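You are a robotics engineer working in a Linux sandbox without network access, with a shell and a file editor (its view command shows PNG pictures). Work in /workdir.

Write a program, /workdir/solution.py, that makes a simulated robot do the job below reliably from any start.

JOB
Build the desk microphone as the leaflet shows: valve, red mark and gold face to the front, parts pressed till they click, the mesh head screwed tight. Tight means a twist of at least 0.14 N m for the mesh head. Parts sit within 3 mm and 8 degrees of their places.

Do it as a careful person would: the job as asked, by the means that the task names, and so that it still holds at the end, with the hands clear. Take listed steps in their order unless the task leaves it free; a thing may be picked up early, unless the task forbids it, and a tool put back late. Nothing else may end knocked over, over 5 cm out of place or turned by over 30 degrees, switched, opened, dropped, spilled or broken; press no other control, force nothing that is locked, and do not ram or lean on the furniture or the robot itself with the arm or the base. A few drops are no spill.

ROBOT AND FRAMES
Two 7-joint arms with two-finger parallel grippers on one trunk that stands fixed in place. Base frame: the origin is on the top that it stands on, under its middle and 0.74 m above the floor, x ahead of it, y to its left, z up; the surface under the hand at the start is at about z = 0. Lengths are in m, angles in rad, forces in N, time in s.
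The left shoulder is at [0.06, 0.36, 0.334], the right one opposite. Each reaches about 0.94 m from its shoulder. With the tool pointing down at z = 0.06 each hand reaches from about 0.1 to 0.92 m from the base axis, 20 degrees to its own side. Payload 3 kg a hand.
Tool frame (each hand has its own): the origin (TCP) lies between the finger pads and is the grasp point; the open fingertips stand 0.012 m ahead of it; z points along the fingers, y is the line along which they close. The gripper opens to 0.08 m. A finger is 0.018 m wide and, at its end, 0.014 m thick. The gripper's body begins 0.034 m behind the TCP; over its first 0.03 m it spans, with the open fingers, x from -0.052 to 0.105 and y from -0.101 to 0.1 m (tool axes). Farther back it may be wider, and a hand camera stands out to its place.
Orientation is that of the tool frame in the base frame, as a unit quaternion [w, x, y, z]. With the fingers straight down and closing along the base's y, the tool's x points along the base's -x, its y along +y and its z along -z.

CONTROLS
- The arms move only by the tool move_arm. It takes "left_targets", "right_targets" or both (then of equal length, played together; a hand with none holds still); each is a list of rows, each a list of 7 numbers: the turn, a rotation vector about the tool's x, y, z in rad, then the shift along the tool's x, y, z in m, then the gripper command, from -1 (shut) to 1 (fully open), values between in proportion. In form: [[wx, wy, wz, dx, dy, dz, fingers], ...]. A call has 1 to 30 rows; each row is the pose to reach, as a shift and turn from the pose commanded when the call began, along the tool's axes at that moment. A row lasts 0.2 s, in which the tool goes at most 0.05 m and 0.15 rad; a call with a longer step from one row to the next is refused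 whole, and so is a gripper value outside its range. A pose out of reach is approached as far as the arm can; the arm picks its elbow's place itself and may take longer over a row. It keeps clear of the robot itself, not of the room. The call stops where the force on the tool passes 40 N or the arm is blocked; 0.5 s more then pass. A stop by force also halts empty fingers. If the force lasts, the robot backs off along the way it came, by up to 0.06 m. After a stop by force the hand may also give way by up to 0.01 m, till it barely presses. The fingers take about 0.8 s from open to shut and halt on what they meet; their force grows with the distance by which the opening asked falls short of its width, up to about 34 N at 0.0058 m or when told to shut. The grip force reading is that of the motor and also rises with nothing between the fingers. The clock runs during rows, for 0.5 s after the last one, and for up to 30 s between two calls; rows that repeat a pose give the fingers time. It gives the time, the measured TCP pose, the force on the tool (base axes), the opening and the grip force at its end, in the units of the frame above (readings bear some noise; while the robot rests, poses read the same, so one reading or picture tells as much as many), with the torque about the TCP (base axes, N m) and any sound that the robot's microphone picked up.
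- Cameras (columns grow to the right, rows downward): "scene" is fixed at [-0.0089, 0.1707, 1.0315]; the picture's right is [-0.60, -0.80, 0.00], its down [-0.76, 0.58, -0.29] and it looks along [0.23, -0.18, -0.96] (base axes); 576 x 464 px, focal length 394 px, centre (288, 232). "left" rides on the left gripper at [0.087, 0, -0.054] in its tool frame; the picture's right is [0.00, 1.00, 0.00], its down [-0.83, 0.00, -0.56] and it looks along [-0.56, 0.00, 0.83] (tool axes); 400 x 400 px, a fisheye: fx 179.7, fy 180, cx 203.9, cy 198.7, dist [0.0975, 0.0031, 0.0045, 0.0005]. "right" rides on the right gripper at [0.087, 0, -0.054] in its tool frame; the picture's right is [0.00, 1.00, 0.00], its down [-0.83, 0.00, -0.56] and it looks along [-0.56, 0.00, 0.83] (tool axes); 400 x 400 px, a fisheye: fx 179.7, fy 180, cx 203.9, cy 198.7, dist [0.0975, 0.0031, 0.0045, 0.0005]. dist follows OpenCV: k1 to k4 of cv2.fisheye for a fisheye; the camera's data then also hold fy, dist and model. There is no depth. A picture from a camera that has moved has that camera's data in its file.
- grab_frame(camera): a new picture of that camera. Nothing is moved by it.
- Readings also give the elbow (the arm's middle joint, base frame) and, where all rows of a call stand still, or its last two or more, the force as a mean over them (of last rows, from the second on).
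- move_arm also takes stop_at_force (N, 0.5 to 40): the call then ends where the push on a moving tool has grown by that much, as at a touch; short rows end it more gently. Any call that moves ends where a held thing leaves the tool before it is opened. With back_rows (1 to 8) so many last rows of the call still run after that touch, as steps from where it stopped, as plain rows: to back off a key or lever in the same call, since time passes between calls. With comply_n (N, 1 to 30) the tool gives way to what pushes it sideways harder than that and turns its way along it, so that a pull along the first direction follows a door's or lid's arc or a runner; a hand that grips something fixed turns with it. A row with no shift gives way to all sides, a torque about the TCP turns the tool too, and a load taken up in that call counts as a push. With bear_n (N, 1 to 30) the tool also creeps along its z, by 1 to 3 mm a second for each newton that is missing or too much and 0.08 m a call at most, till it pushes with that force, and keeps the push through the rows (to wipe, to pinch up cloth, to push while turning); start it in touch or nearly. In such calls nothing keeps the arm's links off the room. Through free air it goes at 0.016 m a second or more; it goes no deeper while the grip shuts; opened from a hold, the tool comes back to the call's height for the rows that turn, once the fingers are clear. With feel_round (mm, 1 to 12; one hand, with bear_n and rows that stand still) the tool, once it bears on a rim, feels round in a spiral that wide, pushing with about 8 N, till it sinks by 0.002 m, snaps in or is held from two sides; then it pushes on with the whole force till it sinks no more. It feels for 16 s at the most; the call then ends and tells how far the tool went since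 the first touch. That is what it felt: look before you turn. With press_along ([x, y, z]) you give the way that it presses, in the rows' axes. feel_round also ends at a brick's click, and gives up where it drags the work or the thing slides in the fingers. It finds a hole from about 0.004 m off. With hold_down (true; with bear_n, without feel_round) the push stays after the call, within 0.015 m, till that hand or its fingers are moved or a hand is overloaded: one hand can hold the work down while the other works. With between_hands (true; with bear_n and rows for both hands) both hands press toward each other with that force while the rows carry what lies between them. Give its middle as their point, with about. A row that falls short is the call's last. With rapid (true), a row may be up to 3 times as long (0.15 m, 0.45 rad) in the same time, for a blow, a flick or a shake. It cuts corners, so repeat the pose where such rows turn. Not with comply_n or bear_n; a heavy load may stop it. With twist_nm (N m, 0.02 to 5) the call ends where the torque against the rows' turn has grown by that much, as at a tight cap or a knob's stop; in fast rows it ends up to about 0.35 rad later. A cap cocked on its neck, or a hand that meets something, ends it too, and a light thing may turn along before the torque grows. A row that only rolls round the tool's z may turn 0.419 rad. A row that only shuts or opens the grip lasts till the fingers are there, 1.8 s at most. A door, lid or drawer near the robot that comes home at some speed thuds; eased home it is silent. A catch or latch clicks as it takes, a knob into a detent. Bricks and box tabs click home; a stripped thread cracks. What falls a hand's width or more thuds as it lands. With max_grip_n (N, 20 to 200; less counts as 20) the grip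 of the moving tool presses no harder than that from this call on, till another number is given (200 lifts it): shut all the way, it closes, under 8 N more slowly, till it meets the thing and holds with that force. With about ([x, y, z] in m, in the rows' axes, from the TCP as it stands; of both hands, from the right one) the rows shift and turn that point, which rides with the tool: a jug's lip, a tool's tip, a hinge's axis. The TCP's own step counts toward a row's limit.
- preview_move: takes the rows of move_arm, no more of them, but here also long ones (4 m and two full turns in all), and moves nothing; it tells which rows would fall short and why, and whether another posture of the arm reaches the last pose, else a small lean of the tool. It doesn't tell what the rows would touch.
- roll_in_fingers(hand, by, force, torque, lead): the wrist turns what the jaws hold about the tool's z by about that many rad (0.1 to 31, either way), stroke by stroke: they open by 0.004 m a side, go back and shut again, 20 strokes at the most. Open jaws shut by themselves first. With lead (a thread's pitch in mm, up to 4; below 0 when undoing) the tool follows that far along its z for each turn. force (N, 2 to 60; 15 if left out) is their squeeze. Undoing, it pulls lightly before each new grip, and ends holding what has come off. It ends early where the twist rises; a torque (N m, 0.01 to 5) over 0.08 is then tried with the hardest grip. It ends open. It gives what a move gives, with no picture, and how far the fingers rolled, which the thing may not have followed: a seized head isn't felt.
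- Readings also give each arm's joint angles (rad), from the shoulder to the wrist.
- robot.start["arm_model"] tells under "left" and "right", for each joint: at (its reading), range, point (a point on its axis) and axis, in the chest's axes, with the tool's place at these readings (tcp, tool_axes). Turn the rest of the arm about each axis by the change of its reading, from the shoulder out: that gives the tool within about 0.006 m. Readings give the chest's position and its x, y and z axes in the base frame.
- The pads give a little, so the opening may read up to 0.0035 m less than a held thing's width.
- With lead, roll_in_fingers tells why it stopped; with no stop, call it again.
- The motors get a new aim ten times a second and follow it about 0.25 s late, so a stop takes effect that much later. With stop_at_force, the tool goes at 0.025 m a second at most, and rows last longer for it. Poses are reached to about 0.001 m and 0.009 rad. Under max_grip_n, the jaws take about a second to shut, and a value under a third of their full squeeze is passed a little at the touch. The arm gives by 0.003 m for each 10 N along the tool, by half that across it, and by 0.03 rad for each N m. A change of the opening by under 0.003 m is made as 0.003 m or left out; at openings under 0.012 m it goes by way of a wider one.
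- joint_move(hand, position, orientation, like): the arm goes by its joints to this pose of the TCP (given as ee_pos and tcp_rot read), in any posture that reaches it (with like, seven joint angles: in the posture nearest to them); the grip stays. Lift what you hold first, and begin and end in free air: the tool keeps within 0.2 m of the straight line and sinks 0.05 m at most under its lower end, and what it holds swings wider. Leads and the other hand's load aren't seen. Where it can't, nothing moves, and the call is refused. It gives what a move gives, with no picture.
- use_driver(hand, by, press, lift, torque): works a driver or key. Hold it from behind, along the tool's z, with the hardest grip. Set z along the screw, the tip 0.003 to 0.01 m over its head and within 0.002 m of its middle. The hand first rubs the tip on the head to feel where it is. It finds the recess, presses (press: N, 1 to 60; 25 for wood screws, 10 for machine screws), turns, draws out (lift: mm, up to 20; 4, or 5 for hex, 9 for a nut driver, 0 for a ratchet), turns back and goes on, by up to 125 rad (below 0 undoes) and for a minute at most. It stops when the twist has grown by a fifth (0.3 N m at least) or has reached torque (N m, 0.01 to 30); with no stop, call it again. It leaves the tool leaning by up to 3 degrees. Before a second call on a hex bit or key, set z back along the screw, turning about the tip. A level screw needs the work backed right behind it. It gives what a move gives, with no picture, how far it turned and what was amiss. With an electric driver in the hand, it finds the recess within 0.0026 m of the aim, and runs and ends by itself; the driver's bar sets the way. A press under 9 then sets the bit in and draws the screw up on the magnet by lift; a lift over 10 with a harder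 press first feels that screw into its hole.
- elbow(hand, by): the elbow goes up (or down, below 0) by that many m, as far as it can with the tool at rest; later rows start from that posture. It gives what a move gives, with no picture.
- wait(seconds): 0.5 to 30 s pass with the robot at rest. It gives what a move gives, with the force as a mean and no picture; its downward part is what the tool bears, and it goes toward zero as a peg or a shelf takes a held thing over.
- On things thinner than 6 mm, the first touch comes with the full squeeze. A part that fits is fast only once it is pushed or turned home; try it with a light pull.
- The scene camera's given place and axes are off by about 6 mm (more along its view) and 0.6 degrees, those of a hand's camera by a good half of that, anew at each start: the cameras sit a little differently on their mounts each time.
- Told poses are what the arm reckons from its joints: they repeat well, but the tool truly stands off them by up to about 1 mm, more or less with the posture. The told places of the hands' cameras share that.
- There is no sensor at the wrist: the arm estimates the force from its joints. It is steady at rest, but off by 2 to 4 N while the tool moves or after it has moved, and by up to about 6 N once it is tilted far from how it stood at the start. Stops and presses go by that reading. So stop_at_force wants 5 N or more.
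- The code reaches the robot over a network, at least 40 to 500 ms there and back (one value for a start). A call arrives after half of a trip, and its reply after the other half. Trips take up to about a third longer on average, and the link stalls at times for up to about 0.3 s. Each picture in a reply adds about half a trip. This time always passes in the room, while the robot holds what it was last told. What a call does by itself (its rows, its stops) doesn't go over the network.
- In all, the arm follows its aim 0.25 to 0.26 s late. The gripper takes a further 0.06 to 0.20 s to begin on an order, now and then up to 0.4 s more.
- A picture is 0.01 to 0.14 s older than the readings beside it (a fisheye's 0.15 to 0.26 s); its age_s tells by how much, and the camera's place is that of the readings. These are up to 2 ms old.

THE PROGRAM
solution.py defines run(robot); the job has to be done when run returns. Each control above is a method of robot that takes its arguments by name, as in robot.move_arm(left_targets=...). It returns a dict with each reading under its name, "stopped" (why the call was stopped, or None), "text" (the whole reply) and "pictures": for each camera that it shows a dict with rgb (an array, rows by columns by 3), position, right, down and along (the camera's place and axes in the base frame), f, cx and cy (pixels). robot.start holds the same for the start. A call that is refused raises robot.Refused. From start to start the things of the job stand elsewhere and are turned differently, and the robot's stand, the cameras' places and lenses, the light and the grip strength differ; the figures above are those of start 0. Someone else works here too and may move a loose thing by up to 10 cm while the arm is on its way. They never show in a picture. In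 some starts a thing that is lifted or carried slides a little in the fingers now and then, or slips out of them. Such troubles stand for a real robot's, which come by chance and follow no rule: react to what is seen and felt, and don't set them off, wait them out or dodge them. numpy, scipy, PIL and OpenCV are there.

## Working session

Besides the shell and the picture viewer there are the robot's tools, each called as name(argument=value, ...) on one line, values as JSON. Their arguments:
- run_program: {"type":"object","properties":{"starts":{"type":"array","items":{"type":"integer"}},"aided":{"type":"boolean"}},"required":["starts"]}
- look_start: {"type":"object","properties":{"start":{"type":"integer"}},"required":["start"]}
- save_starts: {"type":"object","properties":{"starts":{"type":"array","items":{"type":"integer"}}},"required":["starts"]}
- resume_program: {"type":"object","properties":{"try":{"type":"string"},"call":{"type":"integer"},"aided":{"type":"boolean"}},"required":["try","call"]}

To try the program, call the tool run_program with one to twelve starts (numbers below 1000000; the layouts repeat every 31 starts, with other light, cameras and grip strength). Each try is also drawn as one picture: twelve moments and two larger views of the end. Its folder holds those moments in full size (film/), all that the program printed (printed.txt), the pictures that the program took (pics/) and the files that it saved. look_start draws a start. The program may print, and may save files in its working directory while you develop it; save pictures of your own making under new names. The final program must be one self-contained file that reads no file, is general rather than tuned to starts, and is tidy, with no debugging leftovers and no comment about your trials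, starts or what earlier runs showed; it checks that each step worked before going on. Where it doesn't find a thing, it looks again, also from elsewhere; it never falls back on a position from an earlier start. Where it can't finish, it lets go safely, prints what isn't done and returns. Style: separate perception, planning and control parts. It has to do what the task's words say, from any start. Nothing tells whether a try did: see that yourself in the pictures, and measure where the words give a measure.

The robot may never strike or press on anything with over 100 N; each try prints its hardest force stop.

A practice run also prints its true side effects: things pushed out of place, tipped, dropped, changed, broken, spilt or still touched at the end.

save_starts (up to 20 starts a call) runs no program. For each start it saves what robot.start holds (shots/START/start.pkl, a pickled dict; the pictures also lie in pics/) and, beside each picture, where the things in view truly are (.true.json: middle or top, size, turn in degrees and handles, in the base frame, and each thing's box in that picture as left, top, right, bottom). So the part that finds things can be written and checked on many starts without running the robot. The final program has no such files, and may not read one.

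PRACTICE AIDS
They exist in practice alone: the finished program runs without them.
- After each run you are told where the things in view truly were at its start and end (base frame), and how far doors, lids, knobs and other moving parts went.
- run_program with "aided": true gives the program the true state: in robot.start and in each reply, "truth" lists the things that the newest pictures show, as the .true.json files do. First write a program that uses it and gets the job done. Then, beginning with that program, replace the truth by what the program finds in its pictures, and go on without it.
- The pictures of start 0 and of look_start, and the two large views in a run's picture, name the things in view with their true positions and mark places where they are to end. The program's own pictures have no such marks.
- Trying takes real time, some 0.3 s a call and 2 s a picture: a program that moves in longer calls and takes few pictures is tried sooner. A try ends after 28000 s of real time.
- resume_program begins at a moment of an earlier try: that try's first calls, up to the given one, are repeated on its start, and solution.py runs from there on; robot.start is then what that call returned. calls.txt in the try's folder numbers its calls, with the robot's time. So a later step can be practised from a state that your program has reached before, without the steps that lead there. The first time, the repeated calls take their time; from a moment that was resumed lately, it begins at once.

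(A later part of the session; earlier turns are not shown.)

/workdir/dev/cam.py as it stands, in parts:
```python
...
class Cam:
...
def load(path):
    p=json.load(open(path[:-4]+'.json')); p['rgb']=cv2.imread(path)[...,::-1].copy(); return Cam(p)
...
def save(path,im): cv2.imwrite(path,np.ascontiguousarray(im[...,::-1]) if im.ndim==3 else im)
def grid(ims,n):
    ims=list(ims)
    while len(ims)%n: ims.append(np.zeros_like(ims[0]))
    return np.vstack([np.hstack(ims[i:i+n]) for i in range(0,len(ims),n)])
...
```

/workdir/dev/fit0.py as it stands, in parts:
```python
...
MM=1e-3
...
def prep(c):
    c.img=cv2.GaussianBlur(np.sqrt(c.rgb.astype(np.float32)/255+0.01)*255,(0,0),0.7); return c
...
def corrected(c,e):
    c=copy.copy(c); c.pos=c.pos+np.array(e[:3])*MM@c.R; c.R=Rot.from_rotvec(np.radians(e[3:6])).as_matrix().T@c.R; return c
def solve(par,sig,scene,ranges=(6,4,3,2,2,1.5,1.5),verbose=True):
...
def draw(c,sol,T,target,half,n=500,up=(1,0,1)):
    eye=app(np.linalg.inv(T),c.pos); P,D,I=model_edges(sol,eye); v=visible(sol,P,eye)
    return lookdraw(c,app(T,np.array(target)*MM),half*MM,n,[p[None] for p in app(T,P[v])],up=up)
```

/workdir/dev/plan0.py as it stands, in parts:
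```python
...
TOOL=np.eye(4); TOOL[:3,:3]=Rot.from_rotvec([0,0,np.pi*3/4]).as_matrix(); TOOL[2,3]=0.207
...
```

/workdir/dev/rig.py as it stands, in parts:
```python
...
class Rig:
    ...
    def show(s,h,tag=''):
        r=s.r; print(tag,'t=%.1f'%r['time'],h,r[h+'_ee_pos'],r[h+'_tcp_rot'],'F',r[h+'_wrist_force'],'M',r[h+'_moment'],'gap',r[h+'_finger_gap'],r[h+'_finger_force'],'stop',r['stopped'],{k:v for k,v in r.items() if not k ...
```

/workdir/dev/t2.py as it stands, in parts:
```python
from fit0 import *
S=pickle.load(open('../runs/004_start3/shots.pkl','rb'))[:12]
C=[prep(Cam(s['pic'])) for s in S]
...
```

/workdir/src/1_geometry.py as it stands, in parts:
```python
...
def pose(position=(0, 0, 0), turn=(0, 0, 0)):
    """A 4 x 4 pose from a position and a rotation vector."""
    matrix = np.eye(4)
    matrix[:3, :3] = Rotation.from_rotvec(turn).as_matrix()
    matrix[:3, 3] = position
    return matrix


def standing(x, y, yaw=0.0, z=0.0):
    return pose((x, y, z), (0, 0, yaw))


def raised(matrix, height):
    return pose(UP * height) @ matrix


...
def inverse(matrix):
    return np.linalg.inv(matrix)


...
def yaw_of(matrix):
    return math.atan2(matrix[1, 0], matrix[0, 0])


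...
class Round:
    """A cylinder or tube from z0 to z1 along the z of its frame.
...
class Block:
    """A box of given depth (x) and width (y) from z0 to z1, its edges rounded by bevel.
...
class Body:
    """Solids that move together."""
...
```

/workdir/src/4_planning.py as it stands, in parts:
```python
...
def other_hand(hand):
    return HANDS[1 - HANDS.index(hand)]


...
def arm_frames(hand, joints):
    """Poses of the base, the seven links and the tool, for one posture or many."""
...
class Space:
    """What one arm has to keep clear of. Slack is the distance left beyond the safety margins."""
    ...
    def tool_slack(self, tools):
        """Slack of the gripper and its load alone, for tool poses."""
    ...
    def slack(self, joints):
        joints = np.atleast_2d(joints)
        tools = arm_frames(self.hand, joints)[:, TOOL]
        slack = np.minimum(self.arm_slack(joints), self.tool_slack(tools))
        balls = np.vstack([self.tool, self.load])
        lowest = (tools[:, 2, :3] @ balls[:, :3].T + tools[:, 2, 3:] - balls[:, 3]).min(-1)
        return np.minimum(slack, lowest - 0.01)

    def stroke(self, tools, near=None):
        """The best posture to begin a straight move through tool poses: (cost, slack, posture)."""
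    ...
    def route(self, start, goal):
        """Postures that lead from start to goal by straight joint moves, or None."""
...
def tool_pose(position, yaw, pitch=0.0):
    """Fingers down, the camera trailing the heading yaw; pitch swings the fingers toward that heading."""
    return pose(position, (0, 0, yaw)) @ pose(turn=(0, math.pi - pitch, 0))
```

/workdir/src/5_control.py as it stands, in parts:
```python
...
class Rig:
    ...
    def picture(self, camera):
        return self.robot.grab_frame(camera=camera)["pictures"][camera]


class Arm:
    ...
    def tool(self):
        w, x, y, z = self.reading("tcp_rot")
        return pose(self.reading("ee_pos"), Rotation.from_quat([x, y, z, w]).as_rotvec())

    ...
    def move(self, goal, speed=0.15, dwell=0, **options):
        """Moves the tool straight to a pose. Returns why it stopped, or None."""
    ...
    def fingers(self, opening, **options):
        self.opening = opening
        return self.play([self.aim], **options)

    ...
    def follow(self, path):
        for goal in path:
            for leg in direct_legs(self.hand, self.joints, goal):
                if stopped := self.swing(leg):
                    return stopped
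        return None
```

View /workdir/dev/m.png

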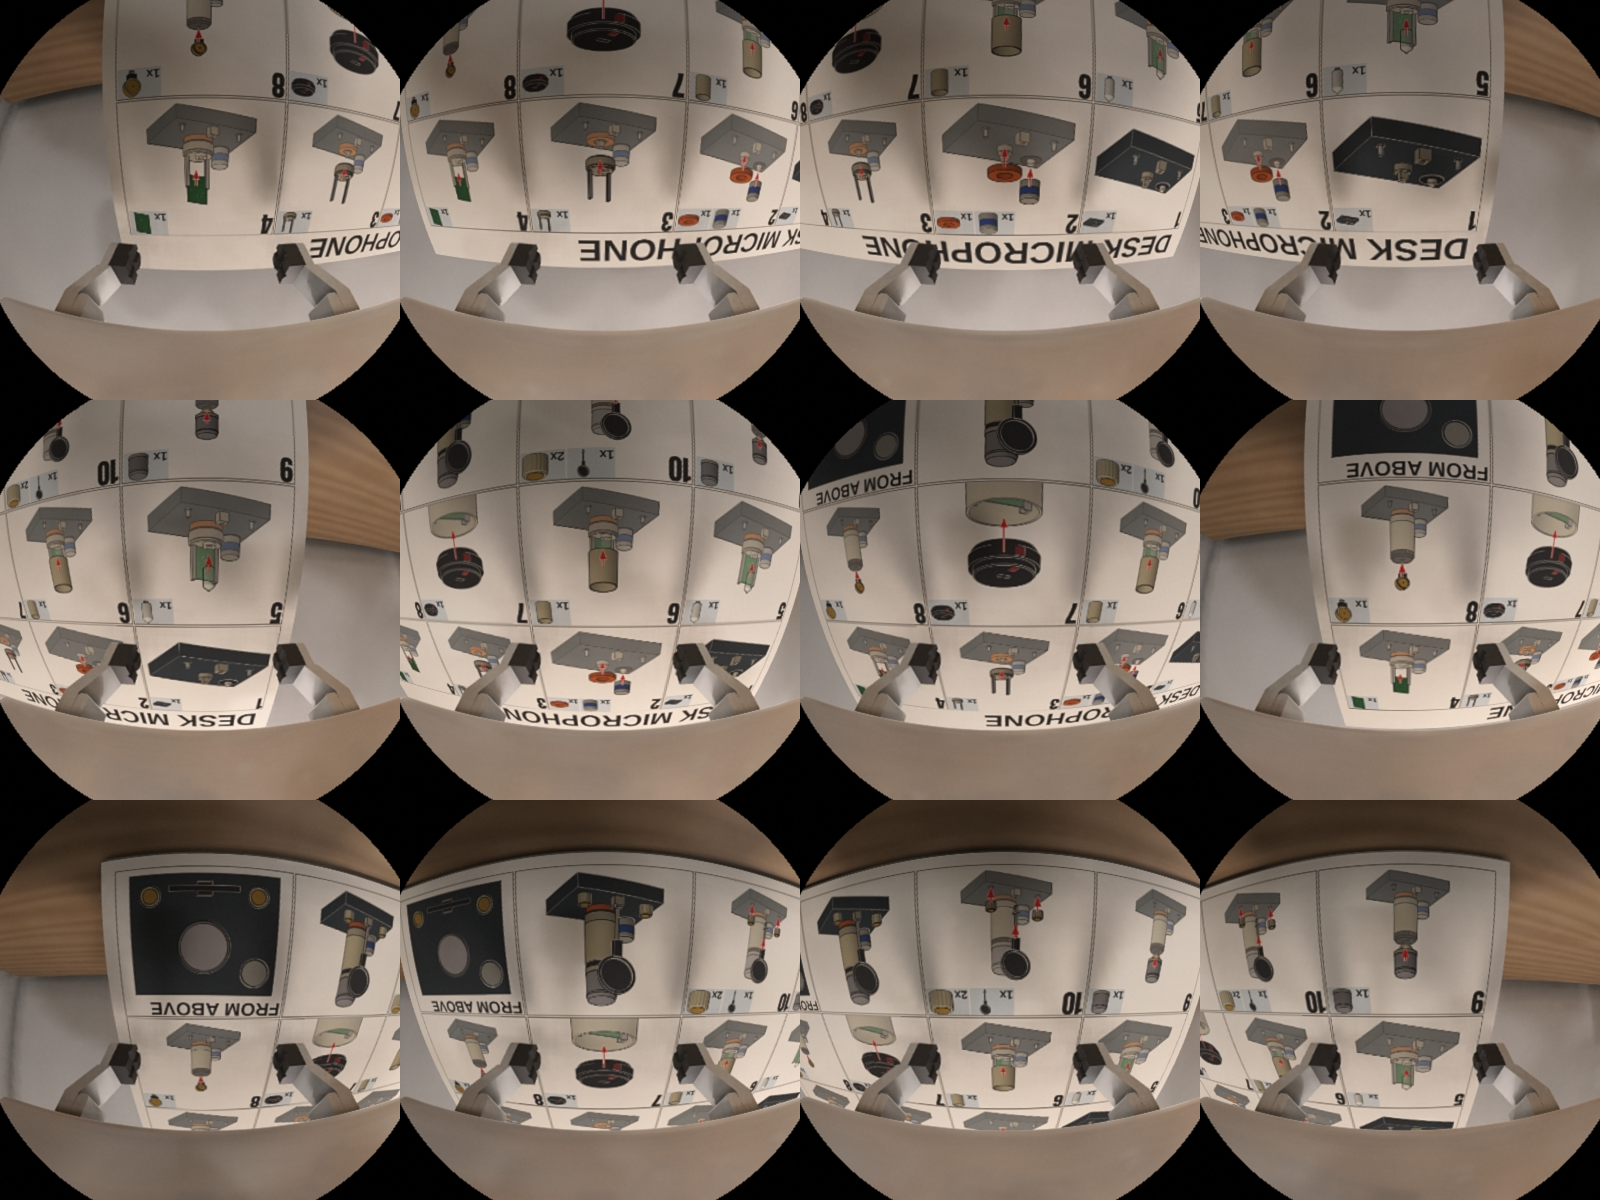

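```bash
cd /workdir; cat > dev/build.py <<'EOF'
import glob, sys
text = "\n\n".join(open(f).read().strip("\n") + "\n" for f in sorted(glob.glob('/workdir/src/*.py')))
open('/workdir/dev/lib.py', 'w').write(text)
if len(sys.argv) > 1:
    open('/workdir/solution.py', 'w').write(text)
print(text.count("\n"), "lines")
EOF
cat > dev/exp.py <<'EOF'
"helpers for experiments"
import sys, pickle, time, os
sys.path.insert(0,'/workdir/dev')
from lib import *
np.set_printoptions(precision=4,suppress=True,linewidth=170)
SHORT={'microphone foot':'foot','damper ring':'ring','green amplifier board':'board','body sleeve':'sleeve','transformer can':'can','microphone frame':'frame','glass valve':'valve','head plate':'plate','gold capsule':'capsule','mesh head':'head','cream knob':'knob','pop screen':'screen','microphone leaflet':'leaflet'}
def truths(lst):
    out={}
    for t in lst:
        n=SHORT.get(t['name'])
        if not n: continue
        if n=='knob': n='knob2' if 'knob1' in out else 'knob1'
        out[n]=standing(t['centre'][0],t['centre'][1],math.radians(t['yaw']+90),t['foot_top_z'][0])
    return out
HULL=dict(foot=[Block(0,0,0,28,125,152),Round(12,0,28,50,10),Block(-47,0,28,44,16,16),Round(-40,54,28,44,6),Round(-40,-54,28,44,6),Round(38,54,28,37,6)],
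 ring=[Round(0,0,0,10,25)],can=[Round(0,0,0,32,15)],frame=[Round(0,0,0,22,27),Block(8,0,22,82,8,46)],board=[Block(0,0,0,56,8,40)],valve=[Round(0,0,0,46,9.5)],
 sleeve=[Round(0,0,0,70,27)],plate=[Round(0,0,0,21,27)],capsule=[Block(0,0,0,49,12,32)],head=[Round(0,0,0,63,27)],knob1=[Round(0,0,0,17,11)],knob2=[Round(0,0,0,17,11)],
 screen=[Block(0,0,0,102,10,10),Block(0,0,102,172,10,70)],
 leaflet=[Block(0,0,0,300,6,420,frame=pose((-0.0965,0,0),(0,math.radians(28),0))),Block(70,0,0,265,50,420)])
def room(P):
    s=P['valve'][1,3]+0.275 if 'valve' in P else 0
    return [Body([Block(315,-305,0,20,40,260),Block(400,-760,0,1500,1500,200),Block(830,0,0,1500,200,2000),Round(255,443,0,70,68),Block(300,650,0,200,400,200),Block(600,620,0,270,300,300)],standing(0,s))]
CAM=pose((0.087,0,-0.054)); CAM[:3,:3]=np.array([[0,1,0],[-0.829,0,-0.559],[-0.559,0,0.829]]).T
def look_pose(target,dist,heading,tilt,ahead=math.radians(15)):
    "camera looks along heading, tilt from straight down; target 'ahead' off the tool z"
    d=np.array([math.cos(heading)*math.sin(tilt),math.sin(heading)*math.sin(tilt),-math.cos(tilt)])
    T=tool_pose((0,0,0),heading,tilt-ahead); T[:3,3]=np.array(target)-d*dist-T[:3,:3]@CAM[:3,3]; return T
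class Dev(Rig):
    def __init__(s,robot,P):
        super().__init__(robot); s.P=P; s.room=room(P); s.shots=[]; s.load={h:None for h in HANDS}
    def call(s,control,**a):
        r=super().call(control,**a)
        if r.get('stopped'): print('  stop:',r['stopped'])
        return r
    def space(s,h,skip=(),gap=None):
        obs=s.room+[Body(HULL[n],T) for n,T in s.P.items() if n not in skip]
        o=other_hand(h)
        if s.load[o] is not None: obs.append(Body(s.load[o].solids,s.arms[o].aim@s.load[o].pose))
        return Space(h,obs,s.arms[o].joints,s.arms[h].opening if gap is None else gap,s.load[h])
    def goq(s,h,q):
        t=time.time(); path=s.space(h).route(s.arms[h].joints,q)
        if path is None: print('no route'); return False
        if time.time()-t>1: print('route',len(path),round(time.time()-t,1))
        st=s.arms[h].follow(path)
        if np.abs(s.arms[h].joints-q).max()>0.2: print('posture off',s.arms[h].joints-q)
        return not st
    def go(s,h,tools,skip=(),least=-0.002):
        tools=[tools] if np.ndim(tools)==2 else tools
        sp=s.space(h,skip); c,sl,q=sp.stroke(tools,s.arms[h].joints); ts=s.space(h).tool_slack(np.array(tools[:1]))[0]
        if q is None or min(sl,ts)<least: print('unreachable',h,tools[0][:3,3],sl,ts); return False
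        return s.goq(h,q)
    def rest(s,h): return s.goq(h,REST_POSTURE)
    def snap(s,h,name):
        pic=s.picture(h); s.shots.append(dict(name=name,hand=h,pic=dict(pic),tools={k:s.arms[k].tool for k in HANDS},gaps={k:s.arms[k].gap for k in HANDS})); s.dump(); return pic
    def dump(s): pickle.dump(s.shots,open('shots.pkl','wb'))
    def rep(s,h,tag=''):
        a=s.arms[h]; r=s.readings
        print('%-14s'%tag,'t %.1f'%r['time'],'pos',(a.tool[:3,3]*1000).round(1),'F',a.force,'M',r[h+'_moment'],'gap %.1f'%(a.gap*1000),'grip',r[h+'_finger_force'],{k:v for k,v in r.items() if 'sound' in k or 'heard' in k})
EOF
python dev/build.py; cd dev; cat > t4.py <<'EOF'
from exp import *
import json
P=truths(json.load(open('../shots/9/pics/000_scene.true.json'))['things'])
st=pickle.load(open('../shots/9/start.pkl','rb'))
class R: start=st
d=Dev(R,P)
for h in HANDS:
    t=time.time(); sp=d.space(h); print(h,sp.slack([d.arms[h].joints,REST_POSTURE]),sp.route(d.arms[h].joints,REST_POSTURE),time.time()-t)
    print(arm_frames(h,d.arms[h].joints)[TOOL]-d.arms[h].tool)
    for n in P:
        T=tool_pose(P[n][:3,3]+UP*0.1,0); sp=Space(h,sp.obstacles,REST_POSTURE,0.08); t=time.time(); c,s,q=sp.stroke([T,raised(T,-0.05)]); t1=time.time()-t
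        r=sp.route(REST_POSTURE,q) if q is not None else None
        print(n,round(c,2),round(s,3),q,'%.2f %.2f'%(t1,time.time()-t),r and len(r), np.abs(arm_frames(h,q)[TOOL]-T).max() if q is not None else '')
EOF
python t4.py
```

```text
590 lines
left [0.0765 0.0731] [array([ 0.6 , -0.35, -0.6 ,  1.55,  0.  ,  1.7 ,  0.  ])] 0.01630425453186035
[[ 0.      0.002   0.0005 -0.    ]
 [ 0.002  -0.      0.0001 -0.0002]
 [-0.0005  0.0001  0.      0.0001]
 [ 0.      0.      0.      0.    ]]
foot 0.16 0.069 [ 1.2384  0.2438 -0.0647  2.4648  0.0371  0.4338  1.142 ] 0.01 0.02 1 6.913272477896761e-16
ring inf -inf None 0.00 0.00 None 
board 0.16 0.065 [ 1.1444  0.541  -0.0016  1.9229  0.0013  0.6778  1.142 ] 0.01 0.02 1 5.00222689613494e-16
sleeve 1.34 0.021 [ 0.9337  0.26   -0.8868  2.5927 -2.6426 -0.4294 -3.538 ] 0.00 0.19 2 7.603979499958408e-16
can 0.9 0.023 [-0.5389 -0.7139  1.6862  2.7387  1.235   0.7599  0.062 ] 0.00 0.02 1 1.2076104767307046e-15
frame 0.2 0.031 [ 1.3123  0.3442  0.122   2.2983 -0.0853  0.5029  1.502 ] 0.01 0.02 1 8.235086698752637e-16
valve 0.22 0.036 [ 1.0658  0.6828  0.1422  1.658  -0.1238  0.8095  1.262 ] 0.00 0.02 1 4.3021142204224816e-16
plate 0.18 0.061 [ 1.2515  0.5514  0.0069  1.9309 -0.0059  0.6594  1.262 ] 0.01 0.02 1 2.220446049250313e-16
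capsule 26.06 -0.018 [ 1.1458  0.8447  0.095   1.3702 -0.0886  0.9308  1.262 ] 0.00 0.02 1 1.0808397760285185e-15
head inf -inf None 0.00 0.00 None 
knob1 inf -inf None 0.00 0.00 None 
knob2 inf -inf None 0.00 0.00 None 
screen inf -inf None 0.00 0.00 None 
leaflet 77.11 -0.064 [ 0.5521  0.4159 -0.0831  2.1724  0.0636  0.5555  0.422 ] 0.01 0.09 2 4.962769613271548e-16
right [0.0748 0.0731] [array([ 0.6 , -0.35, -0.6 ,  1.55,  0.  ,  1.7 ,  0.  ])] 0.015182971954345703
[[-0.      0.0007  0.002   0.0001]
 [ 0.0007 -0.      0.0014  0.    ]
 [-0.002   0.0014 -0.      0.    ]
 [ 0.      0.      0.      0.    ]]
foot 1.66 0.01 [-0.837   0.869   1.5017  2.8002 -1.3558  0.8944  1.862 ] 0.00 0.09 2 1.0935388591027236e-15
ring 0.15 0.068 [ 1.066   0.2026  0.1355  2.5349 -0.0688  0.4068  1.262 ] 0.01 0.02 1 1.043083708046107e-15
board 1.34 0.054 [ 1.1345  0.2635 -0.7182  2.5022 -2.753  -0.4695 -3.058 ] 0.00 0.17 2 3.389813874498436e-16
sleeve 0.24 0.051 [ 1.2505  0.8187 -0.0839  1.4507  0.0798  0.8755  1.142 ] 0.01 0.02 1 9.252634838127647e-16
can 0.14 0.069 [ 0.9871  0.2711  0.1023  2.4207 -0.0626  0.452   1.142 ] 0.01 0.02 1 7.055019078838683e-16
frame inf -inf None 0.00 0.00 None 
valve inf -inf None 0.00 0.00 None 
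plate inf -inf None 0.00 0.00 None 
capsule inf -inf None 0.00 0.00 None 
head 0.21 0.022 [ 1.1058  0.2431  0.2659  2.479  -0.1516  0.4321  1.502 ] 0.01 0.02 1 4.677050100851672e-16
knob1 0.14 0.069 [ 1.0731  0.3731  0.0441  2.245  -0.0321  0.524   1.142 ] 0.01 0.02 1 1.0210561335516681e-15
knob2 0.18 0.065 [ 1.2722  0.5162 -0.0066  1.9934  0.0055  0.632   1.262 ] 0.01 0.02 1 2.220446049250313e-16
screen inf -inf None 0.00 0.00 None 
leaflet 77.14 -0.064 [ 0.6943  0.7104  0.0622  1.6462 -0.0573  0.7867  0.782 ] 0.00 0.09 2 8.30752891995175e-16
```

```bash
cd /workdir; cat > solution.py <<'EOF'
import sys
sys.path.insert(0,'/workdir/dev')
from exp import *
D=math.radians
def run(robot):
    P=truths(robot.start['truth']); d=Dev(robot,P); print({k:v[:3,3] for k,v in P.items()})
    for h in HANDS: d.rest(h)
    for h in HANDS:
        c=P['foot'][:3,3]+UP*0.03
        for hd,tl in((0,15),(70,30),(-70,30),(0,45),(120,30),(-120,30)):
            if d.go(h,look_pose(c,0.16,D(hd),D(tl),D(20))): d.snap(h,'foot')
        d.rest(h)
    # name, hand, tcp height, yaw, width
    for n,h,z,yw,w in(('board','left',46,-90,2),('valve','left',34,0,19),('capsule','left',38,0,32),('screen','left',160,-90,8),('frame','left',72,0,46),('plate','left',20,0,54),
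                      ('can','right',24,0,30),('ring','right',14,0,50),('knob1','right',17,0,22),('sleeve','right',60,0,54),('head','right',45,0,54)):
        print('---',n); a=d.arms[h]; o=other_hand(h); T=P[n]; c=T[:3,3]+UP*min(z*0.001*0.7,0.13)
        for hd,tl in((0,10),(0,55),(-90,50),(90,50),(180,45)):
            if d.go(h,look_pose(c,0.13,D(hd),D(tl),D(15))): d.snap(h,n+' lying')
        G=tool_pose(T[:3,3]+UP*z*MM,yaw_of(T)+D(yw))
        if n in('valve','capsule'): G=tool_pose(T[:3,3]+UP*z*MM,yaw_of(T)+D(-90 if n=='capsule' else -90))
        a.fingers(min(0.08,w*MM+0.02) if n!='capsule' else 0.034)
        if not d.go(h,[raised(G,0.06),G],skip=[n]): continue
        d.snap(h,n+' hover')
        a.move(G,0.06,stop_at_force=10); d.rep(h,'down')
        a.fingers(0,max_grip_n=20); d.rep(h,'grip')
        a.move(raised(G,0.06),0.06); d.rep(h,'lift')
        d.load[h]=Body(HULL[n],inverse(G)@T); del P[n]
        d.snap(h,n+' held')
        H=tool_pose((0.33,-0.02 if h=='left' else 0.02,0.27+z*MM),D(-90 if h=='left' else 90))
        if n in('board','capsule','screen'): H=tool_pose(H[:3,3],D(-50))
        if d.go(h,H):
            c=H[:3,3]-UP*z*MM*0.75; s=1 if h=='left' else -1
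            for hd,tl in((90,90),(50,90),(90,120),(130,90)):
                if d.go(o,look_pose(c,0.135,D(hd*s),D(tl),D(15)),least=0): d.snap(o,n+' side')
            d.rest(o)
        d.go(h,[raised(G,0.06),G],least=-0.01); d.snap(h,n+' back'); d.rep(h,'back')
        a.move(G,0.03,stop_at_force=8); d.rep(h,'put')
        a.fingers(min(0.08,w*MM+0.02) if n!='capsule' else 0.034); d.load[h]=None; P[n]=T
        a.move(raised(G,0.06),0.1)
        if n=='plate': d.rest(h)
    print(d.readings['text'])
EOF
```

```text
(no output)
```

run_program(starts=[9], aided=true)

```text
start 9: the program crashed; ended at 219 s after 125 calls; force stops 0; side effects: none; picture: runs/009_start9/film.png
truly, at the start (base frame, m): microphone foot middle [0.248, -0.082, 0.025], turned -92.0 degrees; damper ring middle [0.221, 0.07, 0.005], turned -89.0 degrees; green amplifier board middle [0.32, -0.21, 0.036], turned -90.0 degrees; body sleeve middle [0.332, 0.309, 0.035], turned -115.0 degrees; transformer can middle [0.285, 0.079, 0.016], turned -106.0 degrees; microphone frame middle [0.128, -0.164, 0.041], turned -103.0 degrees; glass valve middle [0.315, -0.275, 0.038], turned -90.0 degrees; head plate middle [0.252, -0.234, 0.011], turned -62.0 degrees; gold capsule middle [0.315, -0.33, 0.037], turned -90.0 degrees; mesh head middle [0.144, 0.108, 0.032], turned -118.0 degrees; cream knob middle [0.297, 0.129, 0.009], turned -79.0 degrees; cream knob middle [0.243, 0.221, 0.009], turned -117.0 degrees; pop screen middle [0.315, -0.405, 0.091], turned -90.0 degrees; microphone leaflet middle [0.563, 0.107, 0.133], turned -86.0 degrees
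truly, at the end (base frame, m): microphone foot middle [0.248, -0.082, 0.025], turned -92.0 degrees; damper ring middle [0.221, 0.07, 0.005], turned -89.0 degrees; green amplifier board middle [0.363, -0.202, 0.008], turned -90.0 degrees; body sleeve middle [0.332, 0.309, 0.035], turned -115.0 degrees; transformer can middle [0.285, 0.079, 0.016], turned -106.0 degrees; microphone frame middle [0.128, -0.164, 0.041], turned -103.0 degrees; glass valve middle [0.315, -0.275, 0.038], turned -90.0 degrees; head plate middle [0.252, -0.234, 0.011], turned -62.0 degrees; gold capsule middle [0.315, -0.33, 0.037], turned -90.0 degrees; mesh head middle [0.144, 0.108, 0.032], turned -118.0 degrees; cream knob middle [0.297, 0.129, 0.009], turned -79.0 degrees; cream knob middle [0.243, 0.221, 0.009], turned -117.0 degrees; pop screen middle [0.315, -0.405, 0.091], turned -90.0 degrees
le right [ 0.33   -0.1073  0.309 ] -inf 0.07492324924051498
unreachable right [ 0.3688 -0.0662  0.3486] -0.037930118229781984 0.06002554824265367
back           t 163.5 pos [ 314.9 -275.6  108.8] F [0.4 0.  0.6] M [-0.06, 0.04, 0.05] gap 18.4 grip 19.7 {}
put            t 166.6 pos [ 315.4 -275.3   49.2] F [0.7 2.  1.8] M [-0.23, 0.14, -0.03] gap 18.4 grip 19.5 {}
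--- capsule
unreachable left [ 0.3099 -0.33    0.1277] -0.02055751191253433 0.0005247117273557743
unreachable left [ 0.315  -0.3273  0.1278] -inf -0.028
unreachable left [ 0.3046 -0.33    0.1273] 0.030258352771617536 -0.015214557209054885
unreachable left [ 0.315 -0.33   0.11 ] -0.020688711258507207 -0.00899999999999999
--- screen
unreachable left [ 0.3744 -0.405   0.1836] -inf 0.04199271146319789
unreachable left [ 0.3099 -0.405   0.2061] -0.03630632705106357 0.01400526140497214
unreachable left [ 0.315  -0.4023  0.2062] -inf 0.020599806206283048
unreachable left [ 0.3046 -0.405   0.2057] -inf 0.014135207116770479
unreachable left [ 0.315 -0.405  0.225] -inf 0.035880278987817836
--- frame
route 3 5.0
route 5 5.1
Traceback (most recent call last):
  File "solution.py", line 18, in run
    if d.go(h,look_pose(c,0.13,D(hd),D(tl),D(15))): d.snap(h,n+' lying')
       ~~~~^^^^^^^^^^^^^^^^^^^^^^^^^^^^^^^^^^^^^^^
  File "/workdir/dev/exp.py", line 51, in go
    return s.goq(h,q)
           ~~~~~^^^^^
  File "/workdir/dev/exp.py", line 44, in goq
    st=s.arms[h].follow(path)
  File "/workdir/dev/lib.py", line 588, in follow
    if stopped := self.swing(leg):
                  ~~~~~~~~~~^^^^^
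  File "/workdir/dev/lib.py", line 580, in swing
    reply = self.rig.call("joint_move", hand=self.hand, position=tool[:3, 3].tolist(),
  File "/workdir/dev/exp.py", line 32, in call
    r=super().call(control,**a)
  File "/workdir/dev/lib.py", line 515, in call
    self.readings = getattr(self.robot, control)(**arguments)
                    ~~~~~~~~~~~~~~~~~~~~~~~~~~~~^^^^^^^^^^^^^
Refused: it found no way there; nothing moved
```

```bash
cd /workdir; cat runs/009_start9/printed.txt | cut -c1-220; tail -30 runs/009_start9/calls.txt | cut -c1-260
```

```text
{'foot': array([ 0.248, -0.082,  0.   ]), 'ring': array([0.221, 0.07 , 0.   ]), 'board': array([ 0.32 , -0.21 ,  0.008]), 'sleeve': array([0.332, 0.309, 0.   ]), 'can': array([0.285, 0.079, 0.   ]), 'frame': array([ 0.12
--- board
down           t 101.0 pos [ 320.  -209.9   53.9] F [0.6 0.6 0.7] M [-0.06, 0.08, 0.05] gap 22.4 grip 0.0 {}
grip           t 103.4 pos [ 316.8 -210.3   54.2] F [-6.1  0.2  0.9] M [0.06, 0.16, 0.06] gap 1.4 grip 21.5 {}
lift           t 105.0 pos [ 320.3 -210.1  114. ] F [ 0.1  1.5 -0.3] M [-0.13, 0.04, -0.14] gap 1.4 grip 20.9 {}
unreachable right [ 0.33   -0.0803  0.3516] -0.02912412343481538 0.04759219769876479
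unreachable right [ 0.2912 -0.0662  0.3516] -inf 0.05034662346818365
unreachable right [ 0.33   -0.1073  0.312 ] -inf 0.06403220173653533
back           t 118.9 pos [ 319.8 -210.3  114.5] F [ 0.2  1.  -0.4] M [-0.06, 0.03, 0.09] gap 1.4 grip 20.8 {}
  stop: stopped in row 11 (left hand): the force on the tool changed by as much as was asked; the commanded pose now lies on the row's line, as far along as the tool got
put            t 122.0 pos [ 320.3 -210.3   66.2] F [0.6 0.6 1.2] M [-0.03, 0.0, 0.02] gap 1.4 grip 21.2 {}
--- valve
unreachable left [ 0.315  -0.2723  0.128 ] -inf -0.028
unreachable left [ 0.3046 -0.275   0.1275] 0.04126411161859107 -0.009999999999999967
down           t 144.8 pos [ 315.1 -274.9   49.3] F [ 0.5 -0.2  0.4] M [0.14, -0.05, -0.1] gap 39.4 grip 0.0 {}
grip           t 146.6 pos [ 315.  -274.9   49.2] F [ 0.6 -0.1  0.2] M [0.14, -0.04, -0.09] gap 18.4 grip 19.7 {}
lift           t 148.2 pos [ 315.2 -274.8  108.8] F [ 0.6  1.4 -0.6] M [-0.15, -0.09, -0.18] gap 18.4 grip 20.2 {}
unreachable right [ 0.2912 -0.0662  0.3486] -inf 0.06002554824265367
unreachable right [ 0.33   -0.1073  0.309 ] -inf 0.07492324924051498
unreachable right [ 0.3688 -0.0662  0.3486] -0.037930118229781984 0.06002554824265367
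back           t 163.5 pos [ 314.9 -275.6  108.8] F [0.4 0.  0.6] M [-0.06, 0.04, 0.05] gap 18.4 grip 19.7 {}
put            t 166.6 pos [ 315.4 -275.3   49.2] F [0.7 2.  1.8] M [-0.23, 0.14, -0.03] gap 18.4 grip 19.5 {}
--- capsule
unreachable left [ 0.3099 -0.33    0.1277] -0.02055751191253433 0.0005247117273557743
unreachable left [ 0.315  -0.3273  0.1278] -inf -0.028
unreachable left [ 0.3046 -0.33    0.1273] 0.030258352771617536 -0.015214557209054885
unreachable left [ 0.315 -0.33   0.11 ] -0.020688711258507207 -0.00899999999999999
--- screen
unreachable left [ 0.3744 -0.405   0.1836] -inf 0.04199271146319789
unreachable left [ 0.3099 -0.405   0.2061] -0.03630632705106357 0.01400526140497214
unreachable left [ 0.315  -0.4023  0.2062] -inf 0.020599806206283048
unreachable left [ 0.3046 -0.405   0.2057] -inf 0.014135207116770479
unreachable left [ 0.315 -0.405  0.225] -inf 0.035880278987817836
--- frame
route 3 5.0
route 5 5.1
Traceback (most recent call last):
  File "solution.py", line 18, in run
    if d.go(h,look_pose(c,0.13,D(hd),D(tl),D(15))): d.snap(h,n+' lying')
       ~~~~^^^^^^^^^^^^^^^^^^^^^^^^^^^^^^^^^^^^^^^
  File "/workdir/dev/exp.py", line 51, in go
    return s.goq(h,q)
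           ~~~~~^^^^^
  File "/workdir/dev/exp.py", line 44, in goq
    st=s.arms[h].follow(path)
  File "/workdir/dev/lib.py", line 588, in follow
    if stopped := self.swing(leg):
                  ~~~~~~~~~~^^^^^
  File "/workdir/dev/lib.py", line 580, in swing
    reply = self.rig.call("joint_move", hand=self.hand, position=tool[:3, 3].tolist(),
  File "/workdir/dev/exp.py", line 32, in call
    r=super().call(control,**a)
  File "/workdir/dev/lib.py", line 515, in call
    self.readings = getattr(self.robot, control)(**arguments)
                    ~~~~~~~~~~~~~~~~~~~~~~~~~~~~^^^^^^^^^^^^^
Refused: it found no way there; nothing moved
95 163.6 s grab_frame
96 166.6 s move_arm
97 167.6 s move_arm
98 168.8 s move_arm
99 169.9 s joint_move
100 172.7 s joint_move
101 173.6 s joint_move
102 173.7 s grab_frame
103 175.0 s joint_move
104 177.9 s joint_move
105 179.0 s joint_move
106 179.1 s grab_frame
107 180.1 s move_arm
108 181.4 s joint_move
109 181.5 s grab_frame
110 182.6 s move_arm
111 183.5 s joint_move
112 186.6 s joint_move
113 186.6 s grab_frame
114 193.3 s joint_move
115 195.5 s joint_move
116 196.9 s joint_move
117 199.1 s joint_move
118 202.3 s joint_move
119 204.8 s joint_move
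120 206.8 s joint_move
121 208.9 s joint_move
122 210.9 s joint_move
123 211.0 s grab_frame
124 218.7 s joint_move
```

View /workdir/runs/009_start9/film.png

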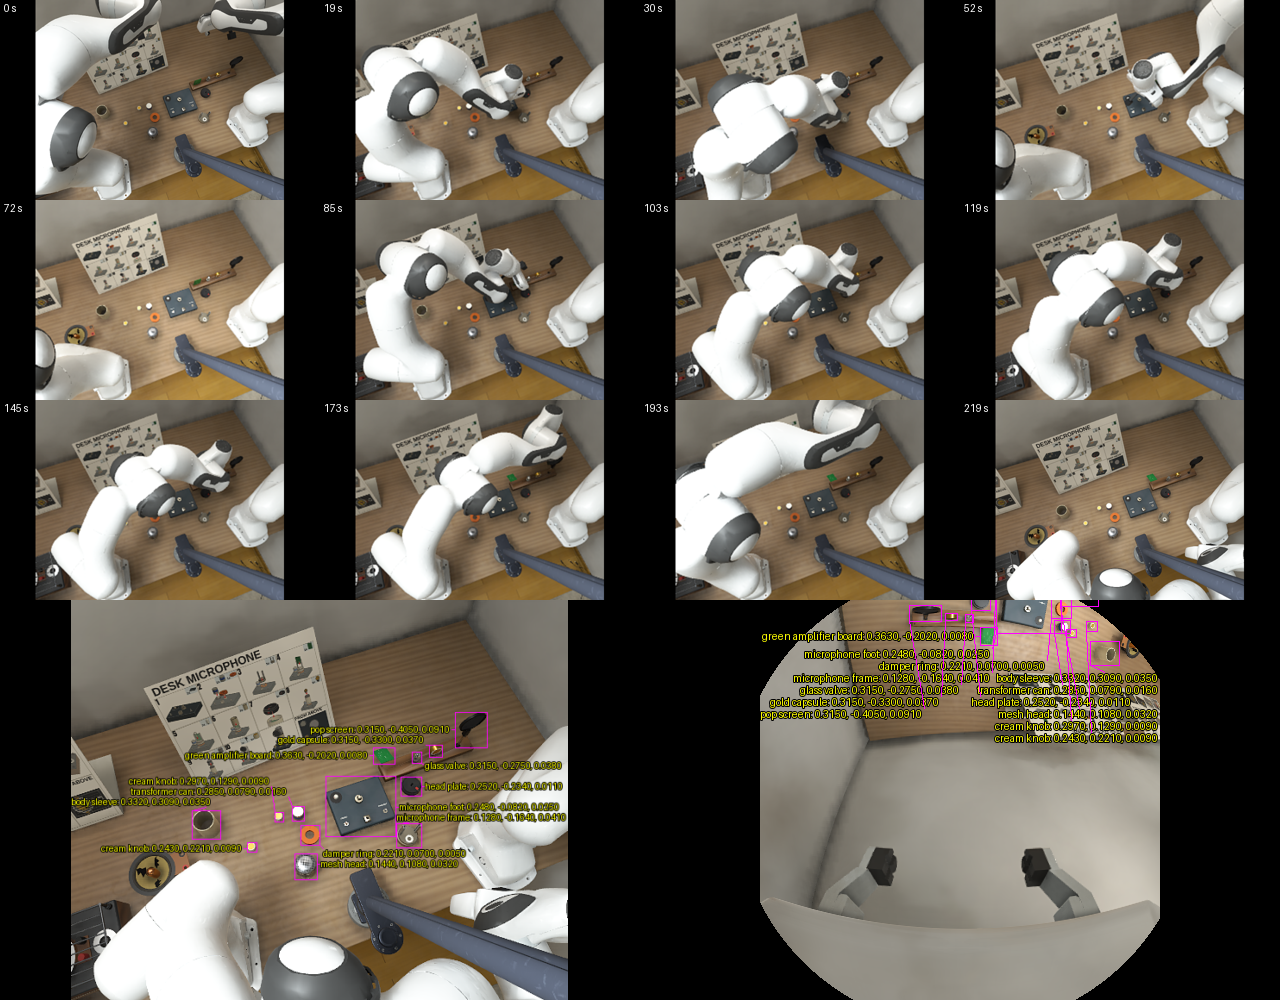

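```bash
cd /workdir/dev; cat > sheet.py <<'EOF'
import sys
from cam import *
S=pickle.load(open(f'../runs/{sys.argv[1]}/shots.pkl','rb'))
idx=eval(sys.argv[2]) if len(sys.argv)>2 else range(len(S))
ims=[]
for i in idx:
    if i>=len(S): break
    im=np.clip((S[i]['pic']['rgb'][:340]/255.)**0.75*265,0,255).astype(np.uint8); cv2.putText(im,f"{i} {S[i]['name']} {S[i]['hand'][0]}",(3,335),0,0.5,(255,255,0),1); ims.append(im)
save('m.png',grid(ims,int(sys.argv[3]) if len(sys.argv)>3 else 4))
print([(i,s['name']) for i,s in enumerate(S)])
EOF
python sheet.py 009_start9 "range(12,32)" 5
```

```text
[(0, 'foot'), (1, 'foot'), (2, 'foot'), (3, 'foot'), (4, 'foot'), (5, 'foot'), (6, 'foot'), (7, 'foot'), (8, 'foot'), (9, 'foot'), (10, 'foot'), (11, 'foot'), (12, 'board lying'), (13, 'board lying'), (14, 'board lying'), (15, 'board lying'), (16, 'board lying'), (17, 'board hover'), (18, 'board held'), (19, 'board side'), (20, 'board back'), (21, 'valve lying'), (22, 'valve lying'), (23, 'valve lying'), (24, 'valve hover'), (25, 'valve held'), (26, 'valve side'), (27, 'valve back'), (28, 'capsule lying'), (29, 'capsule lying'), (30, 'screen lying'), (31, 'frame lying'), (32, 'frame lying')]
```

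View /workdir/dev/m.png

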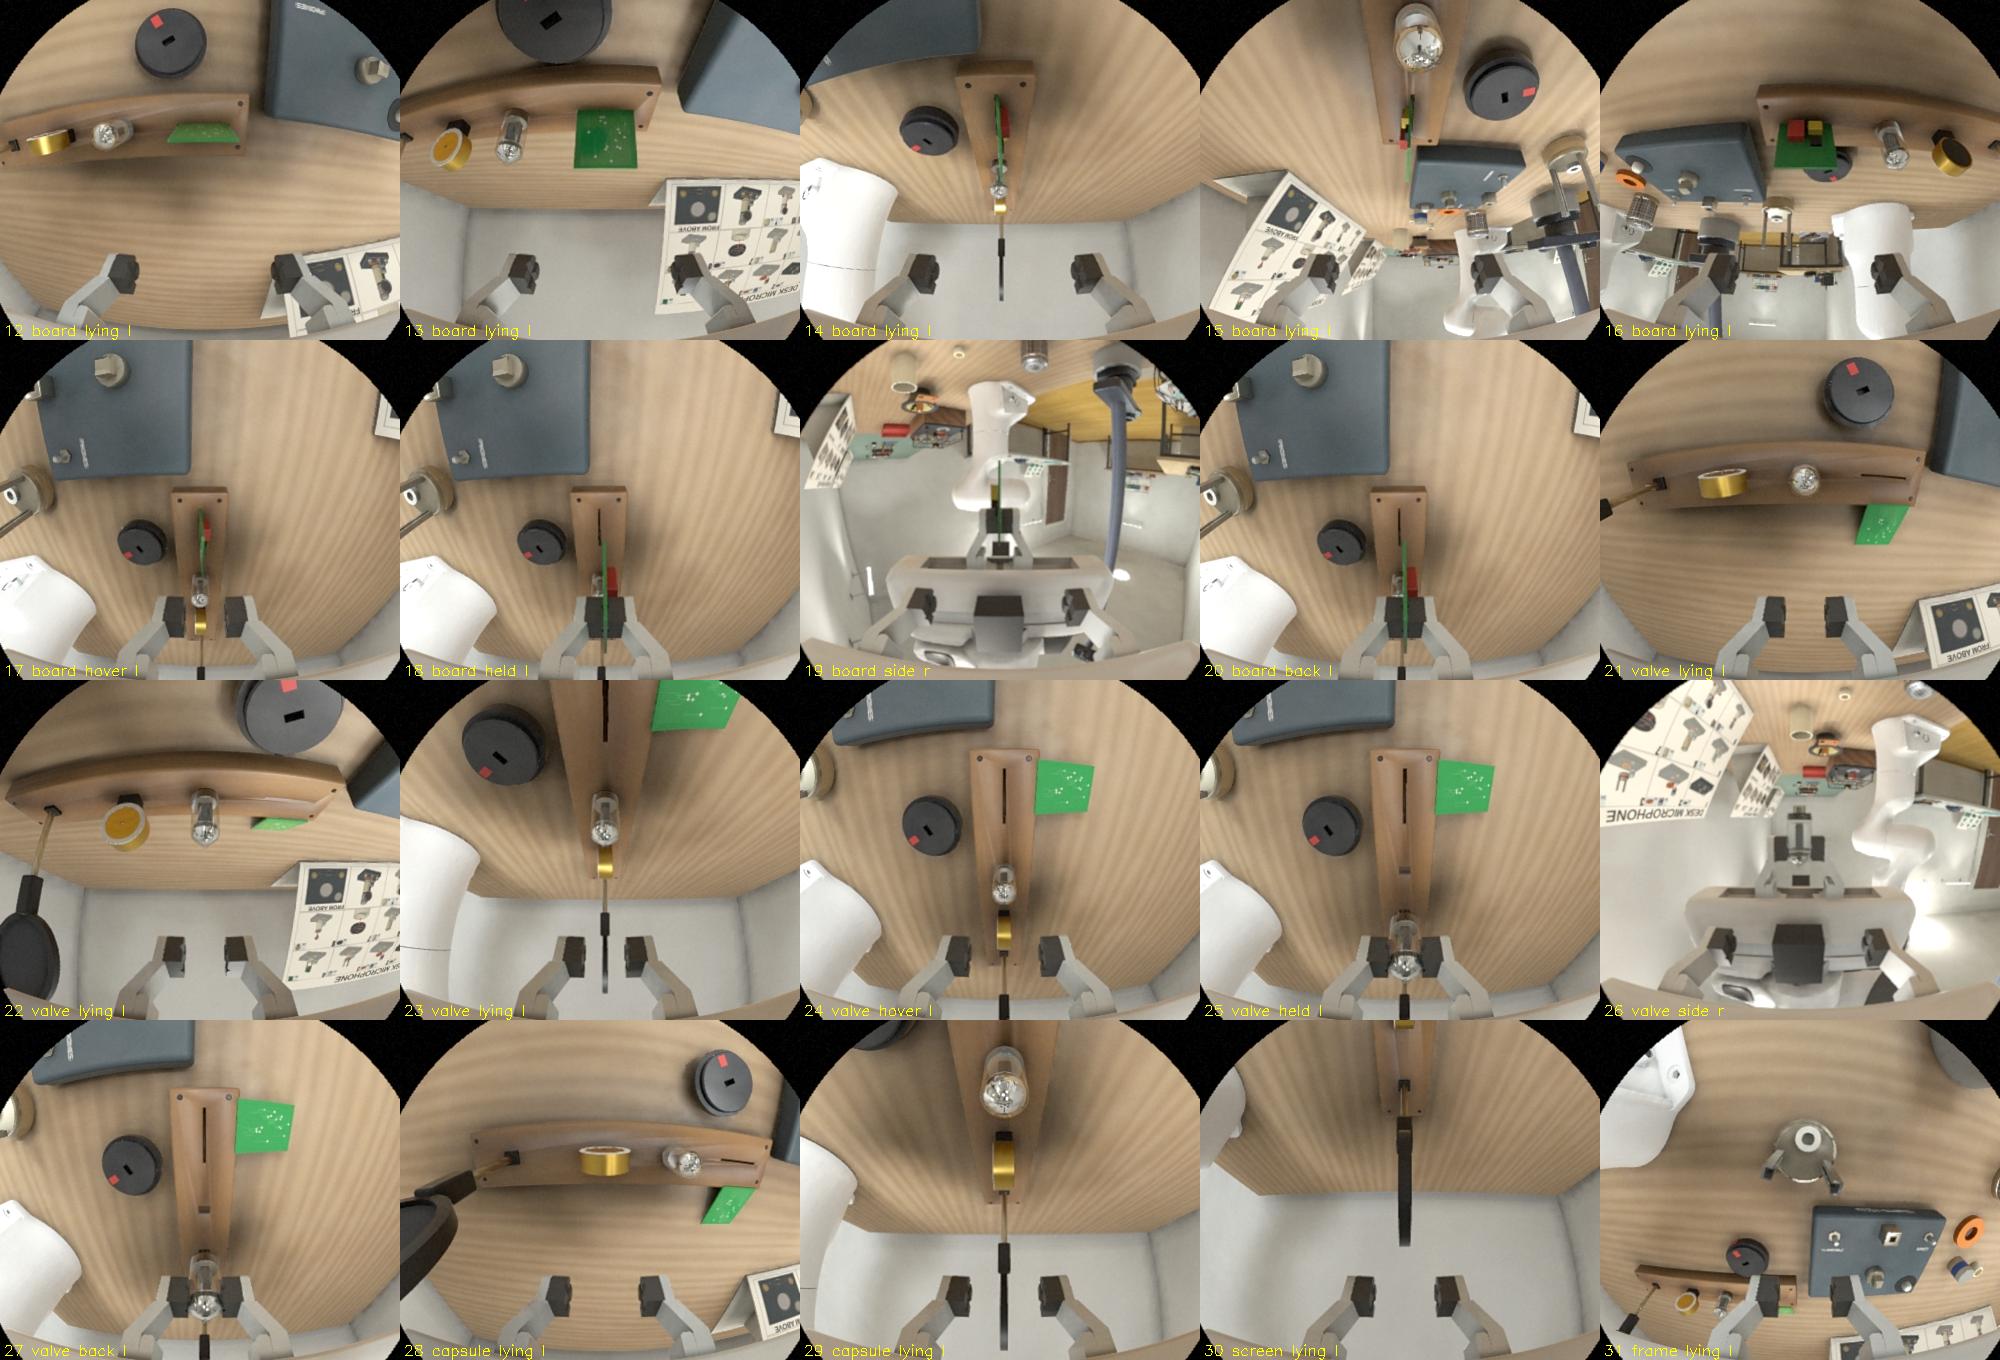

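```bash
cd /workdir/dev; cat > geo.py <<'EOF'
from fit0 import *
mask=np.ones((400,400),bool); mask[238:,:150]=0; mask[238:,255:]=0
def shots(run):
    S=pickle.load(open(f'../runs/{run}/shots.pkl','rb'))
    for s in S: s['cam']=prep(Cam(s['pic'])); s['cam'].mask=mask
    return S
def foot(p):
    return [Block(0,0,0,p['h'],p['hx'],p['hy'],p['rnd'],'t',24),
      Round(p['dx'],p['dy'],p['h']-1,p['h']+0.2,p['dr'],use='t'),
      Round(p['bx'],0,p['h'],p['bh'],p['br'],use='tbs'),
      Block(p['bx'],0,p['bh'],p['ph'],p['pw'],p['pw'],use='s',n=3),
      Block(p['sx'],0,p['h'],p['sh'],p['sw'],p['sw'],use='t',n=4),
      Block(p['sx'],0,p['sh']-1,p['sh'],p['ow'],p['ow'],use='t',n=3),
      Round(p['kx'],p['ky'],p['h']+2,p['kh'],p['kr'],use='s',n=16),Round(p['kx'],-p['ky'],p['h']+2,p['kh'],p['kr'],use='s',n=16),
      Round(p['dx'],p['dy'],p['h'],p['th'],p['tr'],use='sb',n=16)]
FP=pickle.load(open('par2.pkl','rb'))
def calib(S,idx,x,y,a,free=None):
    par=dict(FP); par.update(x=x,y=y,a=a,z=0,**{f'e{i}':0 for i in range(6)})
    def scene(p):
        T=pose(np.array([p['x'],p['y'],p['z']])*MM,(0,0,np.radians(p['a']))); f=foot(p); e=[p[f'e{i}'] for i in range(6)]
        return [(corrected(S[i]['cam'],e),f,T) for i in idx]
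    sig=dict(x=2,y=2,a=2,z=1,e0=4,e1=4,e2=4,e3=.5,e4=.5,e5=.5)
    par=solve(par,sig,lambda p:[(c,f[:1],T) for c,f,T in scene(p)],(12,8,6,4,3),verbose=False)
    par=solve(par,{**sig,**(free or {})},scene,(3,2,2,1.5,1.5))
    return par,[par[f'e{i}'] for i in range(6)],scene
if __name__=='__main__':
    print({k:round(v,2) for k,v in FP.items()})
    S=shots('009_start9'); E={}
    for h,idx in(('left',range(6)),('right',range(6,12))):
        par,E[h],sc=calib(S,idx,248,-82,-2)
        calib(S,idx,248,-82,-2,dict(hx=2,hy=2,rnd=1,dx=2,dy=2,dr=2,bx=2,bh=2,br=1,pw=1,sx=2,sh=2,sw=1,ow=1,kx=2,ky=2,kr=1,tr=1))
    pickle.dump(E,open('E009.pkl','wb'))
    sc=sc(par); p=par
    save('m.png',grid([draw(*sc[i],t,r,330,up=(0,0,1)) for i in(0,1,3) for t,r in(((p['bx'],0,40),16),((p['sx'],0,40),16),((p['dx'],p['dy'],32),25),((p['kx'],p['ky'],36),16),((0,0,28),90))],5))
EOF
python geo.py
```

```text
{'h': np.float64(28.67), 'hx': np.float64(62.25), 'hy': np.float64(75.73), 'rnd': np.float64(5.18), 'dx': np.float64(38.02), 'dy': np.float64(53.89), 'dr': np.float64(16.2), 'bx': np.float64(12.08), 'bh': np.float64(37.61), 'br': np.float64(10.33), 'ph': 48, 'pw': np.float64(4.94), 'sx': np.float64(-46.93), 'sh': np.float64(44.51), 'sw': np.float64(7.78), 'ow': np.float64(3.18), 'kx': np.float64(-40.42), 'ky': np.float64(54.19), 'kh': 44, 'kr': np.float64(2.36), 'th': 36, 'tr': np.float64(5.95), 'x': np.float64(306.97), 'y': np.float64(-51.46), 'z': 0, 'a': np.float64(19.84), 'e0': np.float64(-1.97), 'e1': np.float64(4.96), 'e2': np.float64(2.42), 'e3': np.float64(-0.24), 'e4': np.float64(0.13), 'e5': np.float64(-0.02)}
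x=248.42(0.03) y=-82.76(0.02) a=-1.47(0.22) z=3.70(0.19) e0=-0.49(0.34) e1=0.99(0.21) e2=1.25(0.15) e3=-0.03(0.05) e4=0.15(0.16) e5=0.04(0.16)
mad by solid {0: 0.17, 1: 0.33, 2: 0.53, 3: 0.24, 4: 0.31, 5: 0.32, 6: 0.61, 7: 0.35, 8: 0.45}
x=248.47(0.04) y=-82.78(0.03) a=-1.60(0.22) z=4.03(0.22) e0=-0.30(0.34) e1=1.45(0.52) e2=-0.72(1.79) e3=-0.11(0.06) e4=0.08(0.16) e5=0.08(0.16) hx=62.77(0.73) hy=76.42(0.88) rnd=4.69(0.19) dx=38.35(0.45) dy=54.57(0.63) dr=16.21(0.19) bx=12.07(0.15) bh=37.90(0.22) br=10.42(0.13) pw=5.05(0.10) sx=-47.41(0.55) sh=44.75(0.25) sw=8.03(0.11) ow=3.09(0.07) kx=-40.47(0.48) ky=54.97(0.65) kr=2.54(0.08) tr=5.87(0.10)
mad by solid {0: 0.17, 1: 0.31, 2: 0.52, 3: 0.25, 4: 0.2, 5: 0.3, 6: 0.65, 7: 0.27, 8: 0.4}
x=247.45(0.03) y=-82.80(0.03) a=-0.99(0.25) z=-0.30(0.18) e0=1.35(0.39) e1=0.93(0.22) e2=-3.41(0.15) e3=-0.01(0.06) e4=0.99(0.18) e5=-0.60(0.18)
mad by solid {0: 0.17, 1: 0.33, 2: 0.48, 3: 0.35, 4: 0.38, 5: 0.34, 6: 0.52, 7: 0.49, 8: 0.35}
x=247.49(0.04) y=-82.80(0.03) a=-2.05(0.25) z=0.01(0.20) e0=2.87(0.39) e1=0.59(0.51) e2=-4.80(1.81) e3=-0.38(0.07) e4=0.26(0.18) e5=0.12(0.18) hx=62.09(0.71) hy=75.95(0.87) rnd=3.38(0.18) dx=38.02(0.44) dy=54.12(0.62) dr=15.98(0.19) bx=12.11(0.15) bh=38.49(0.21) br=10.44(0.13) pw=4.81(0.10) sx=-47.14(0.54) sh=44.66(0.25) sw=7.90(0.11) ow=2.84(0.07) kx=-40.54(0.48) ky=54.58(0.63) kr=2.16(0.08) tr=6.05(0.10)
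mad by solid {0: 0.19, 1: 0.29, 2: 0.43, 3: 0.42, 4: 0.37, 5: 0.34, 6: 0.5, 7: 0.53, 8: 0.37}
```

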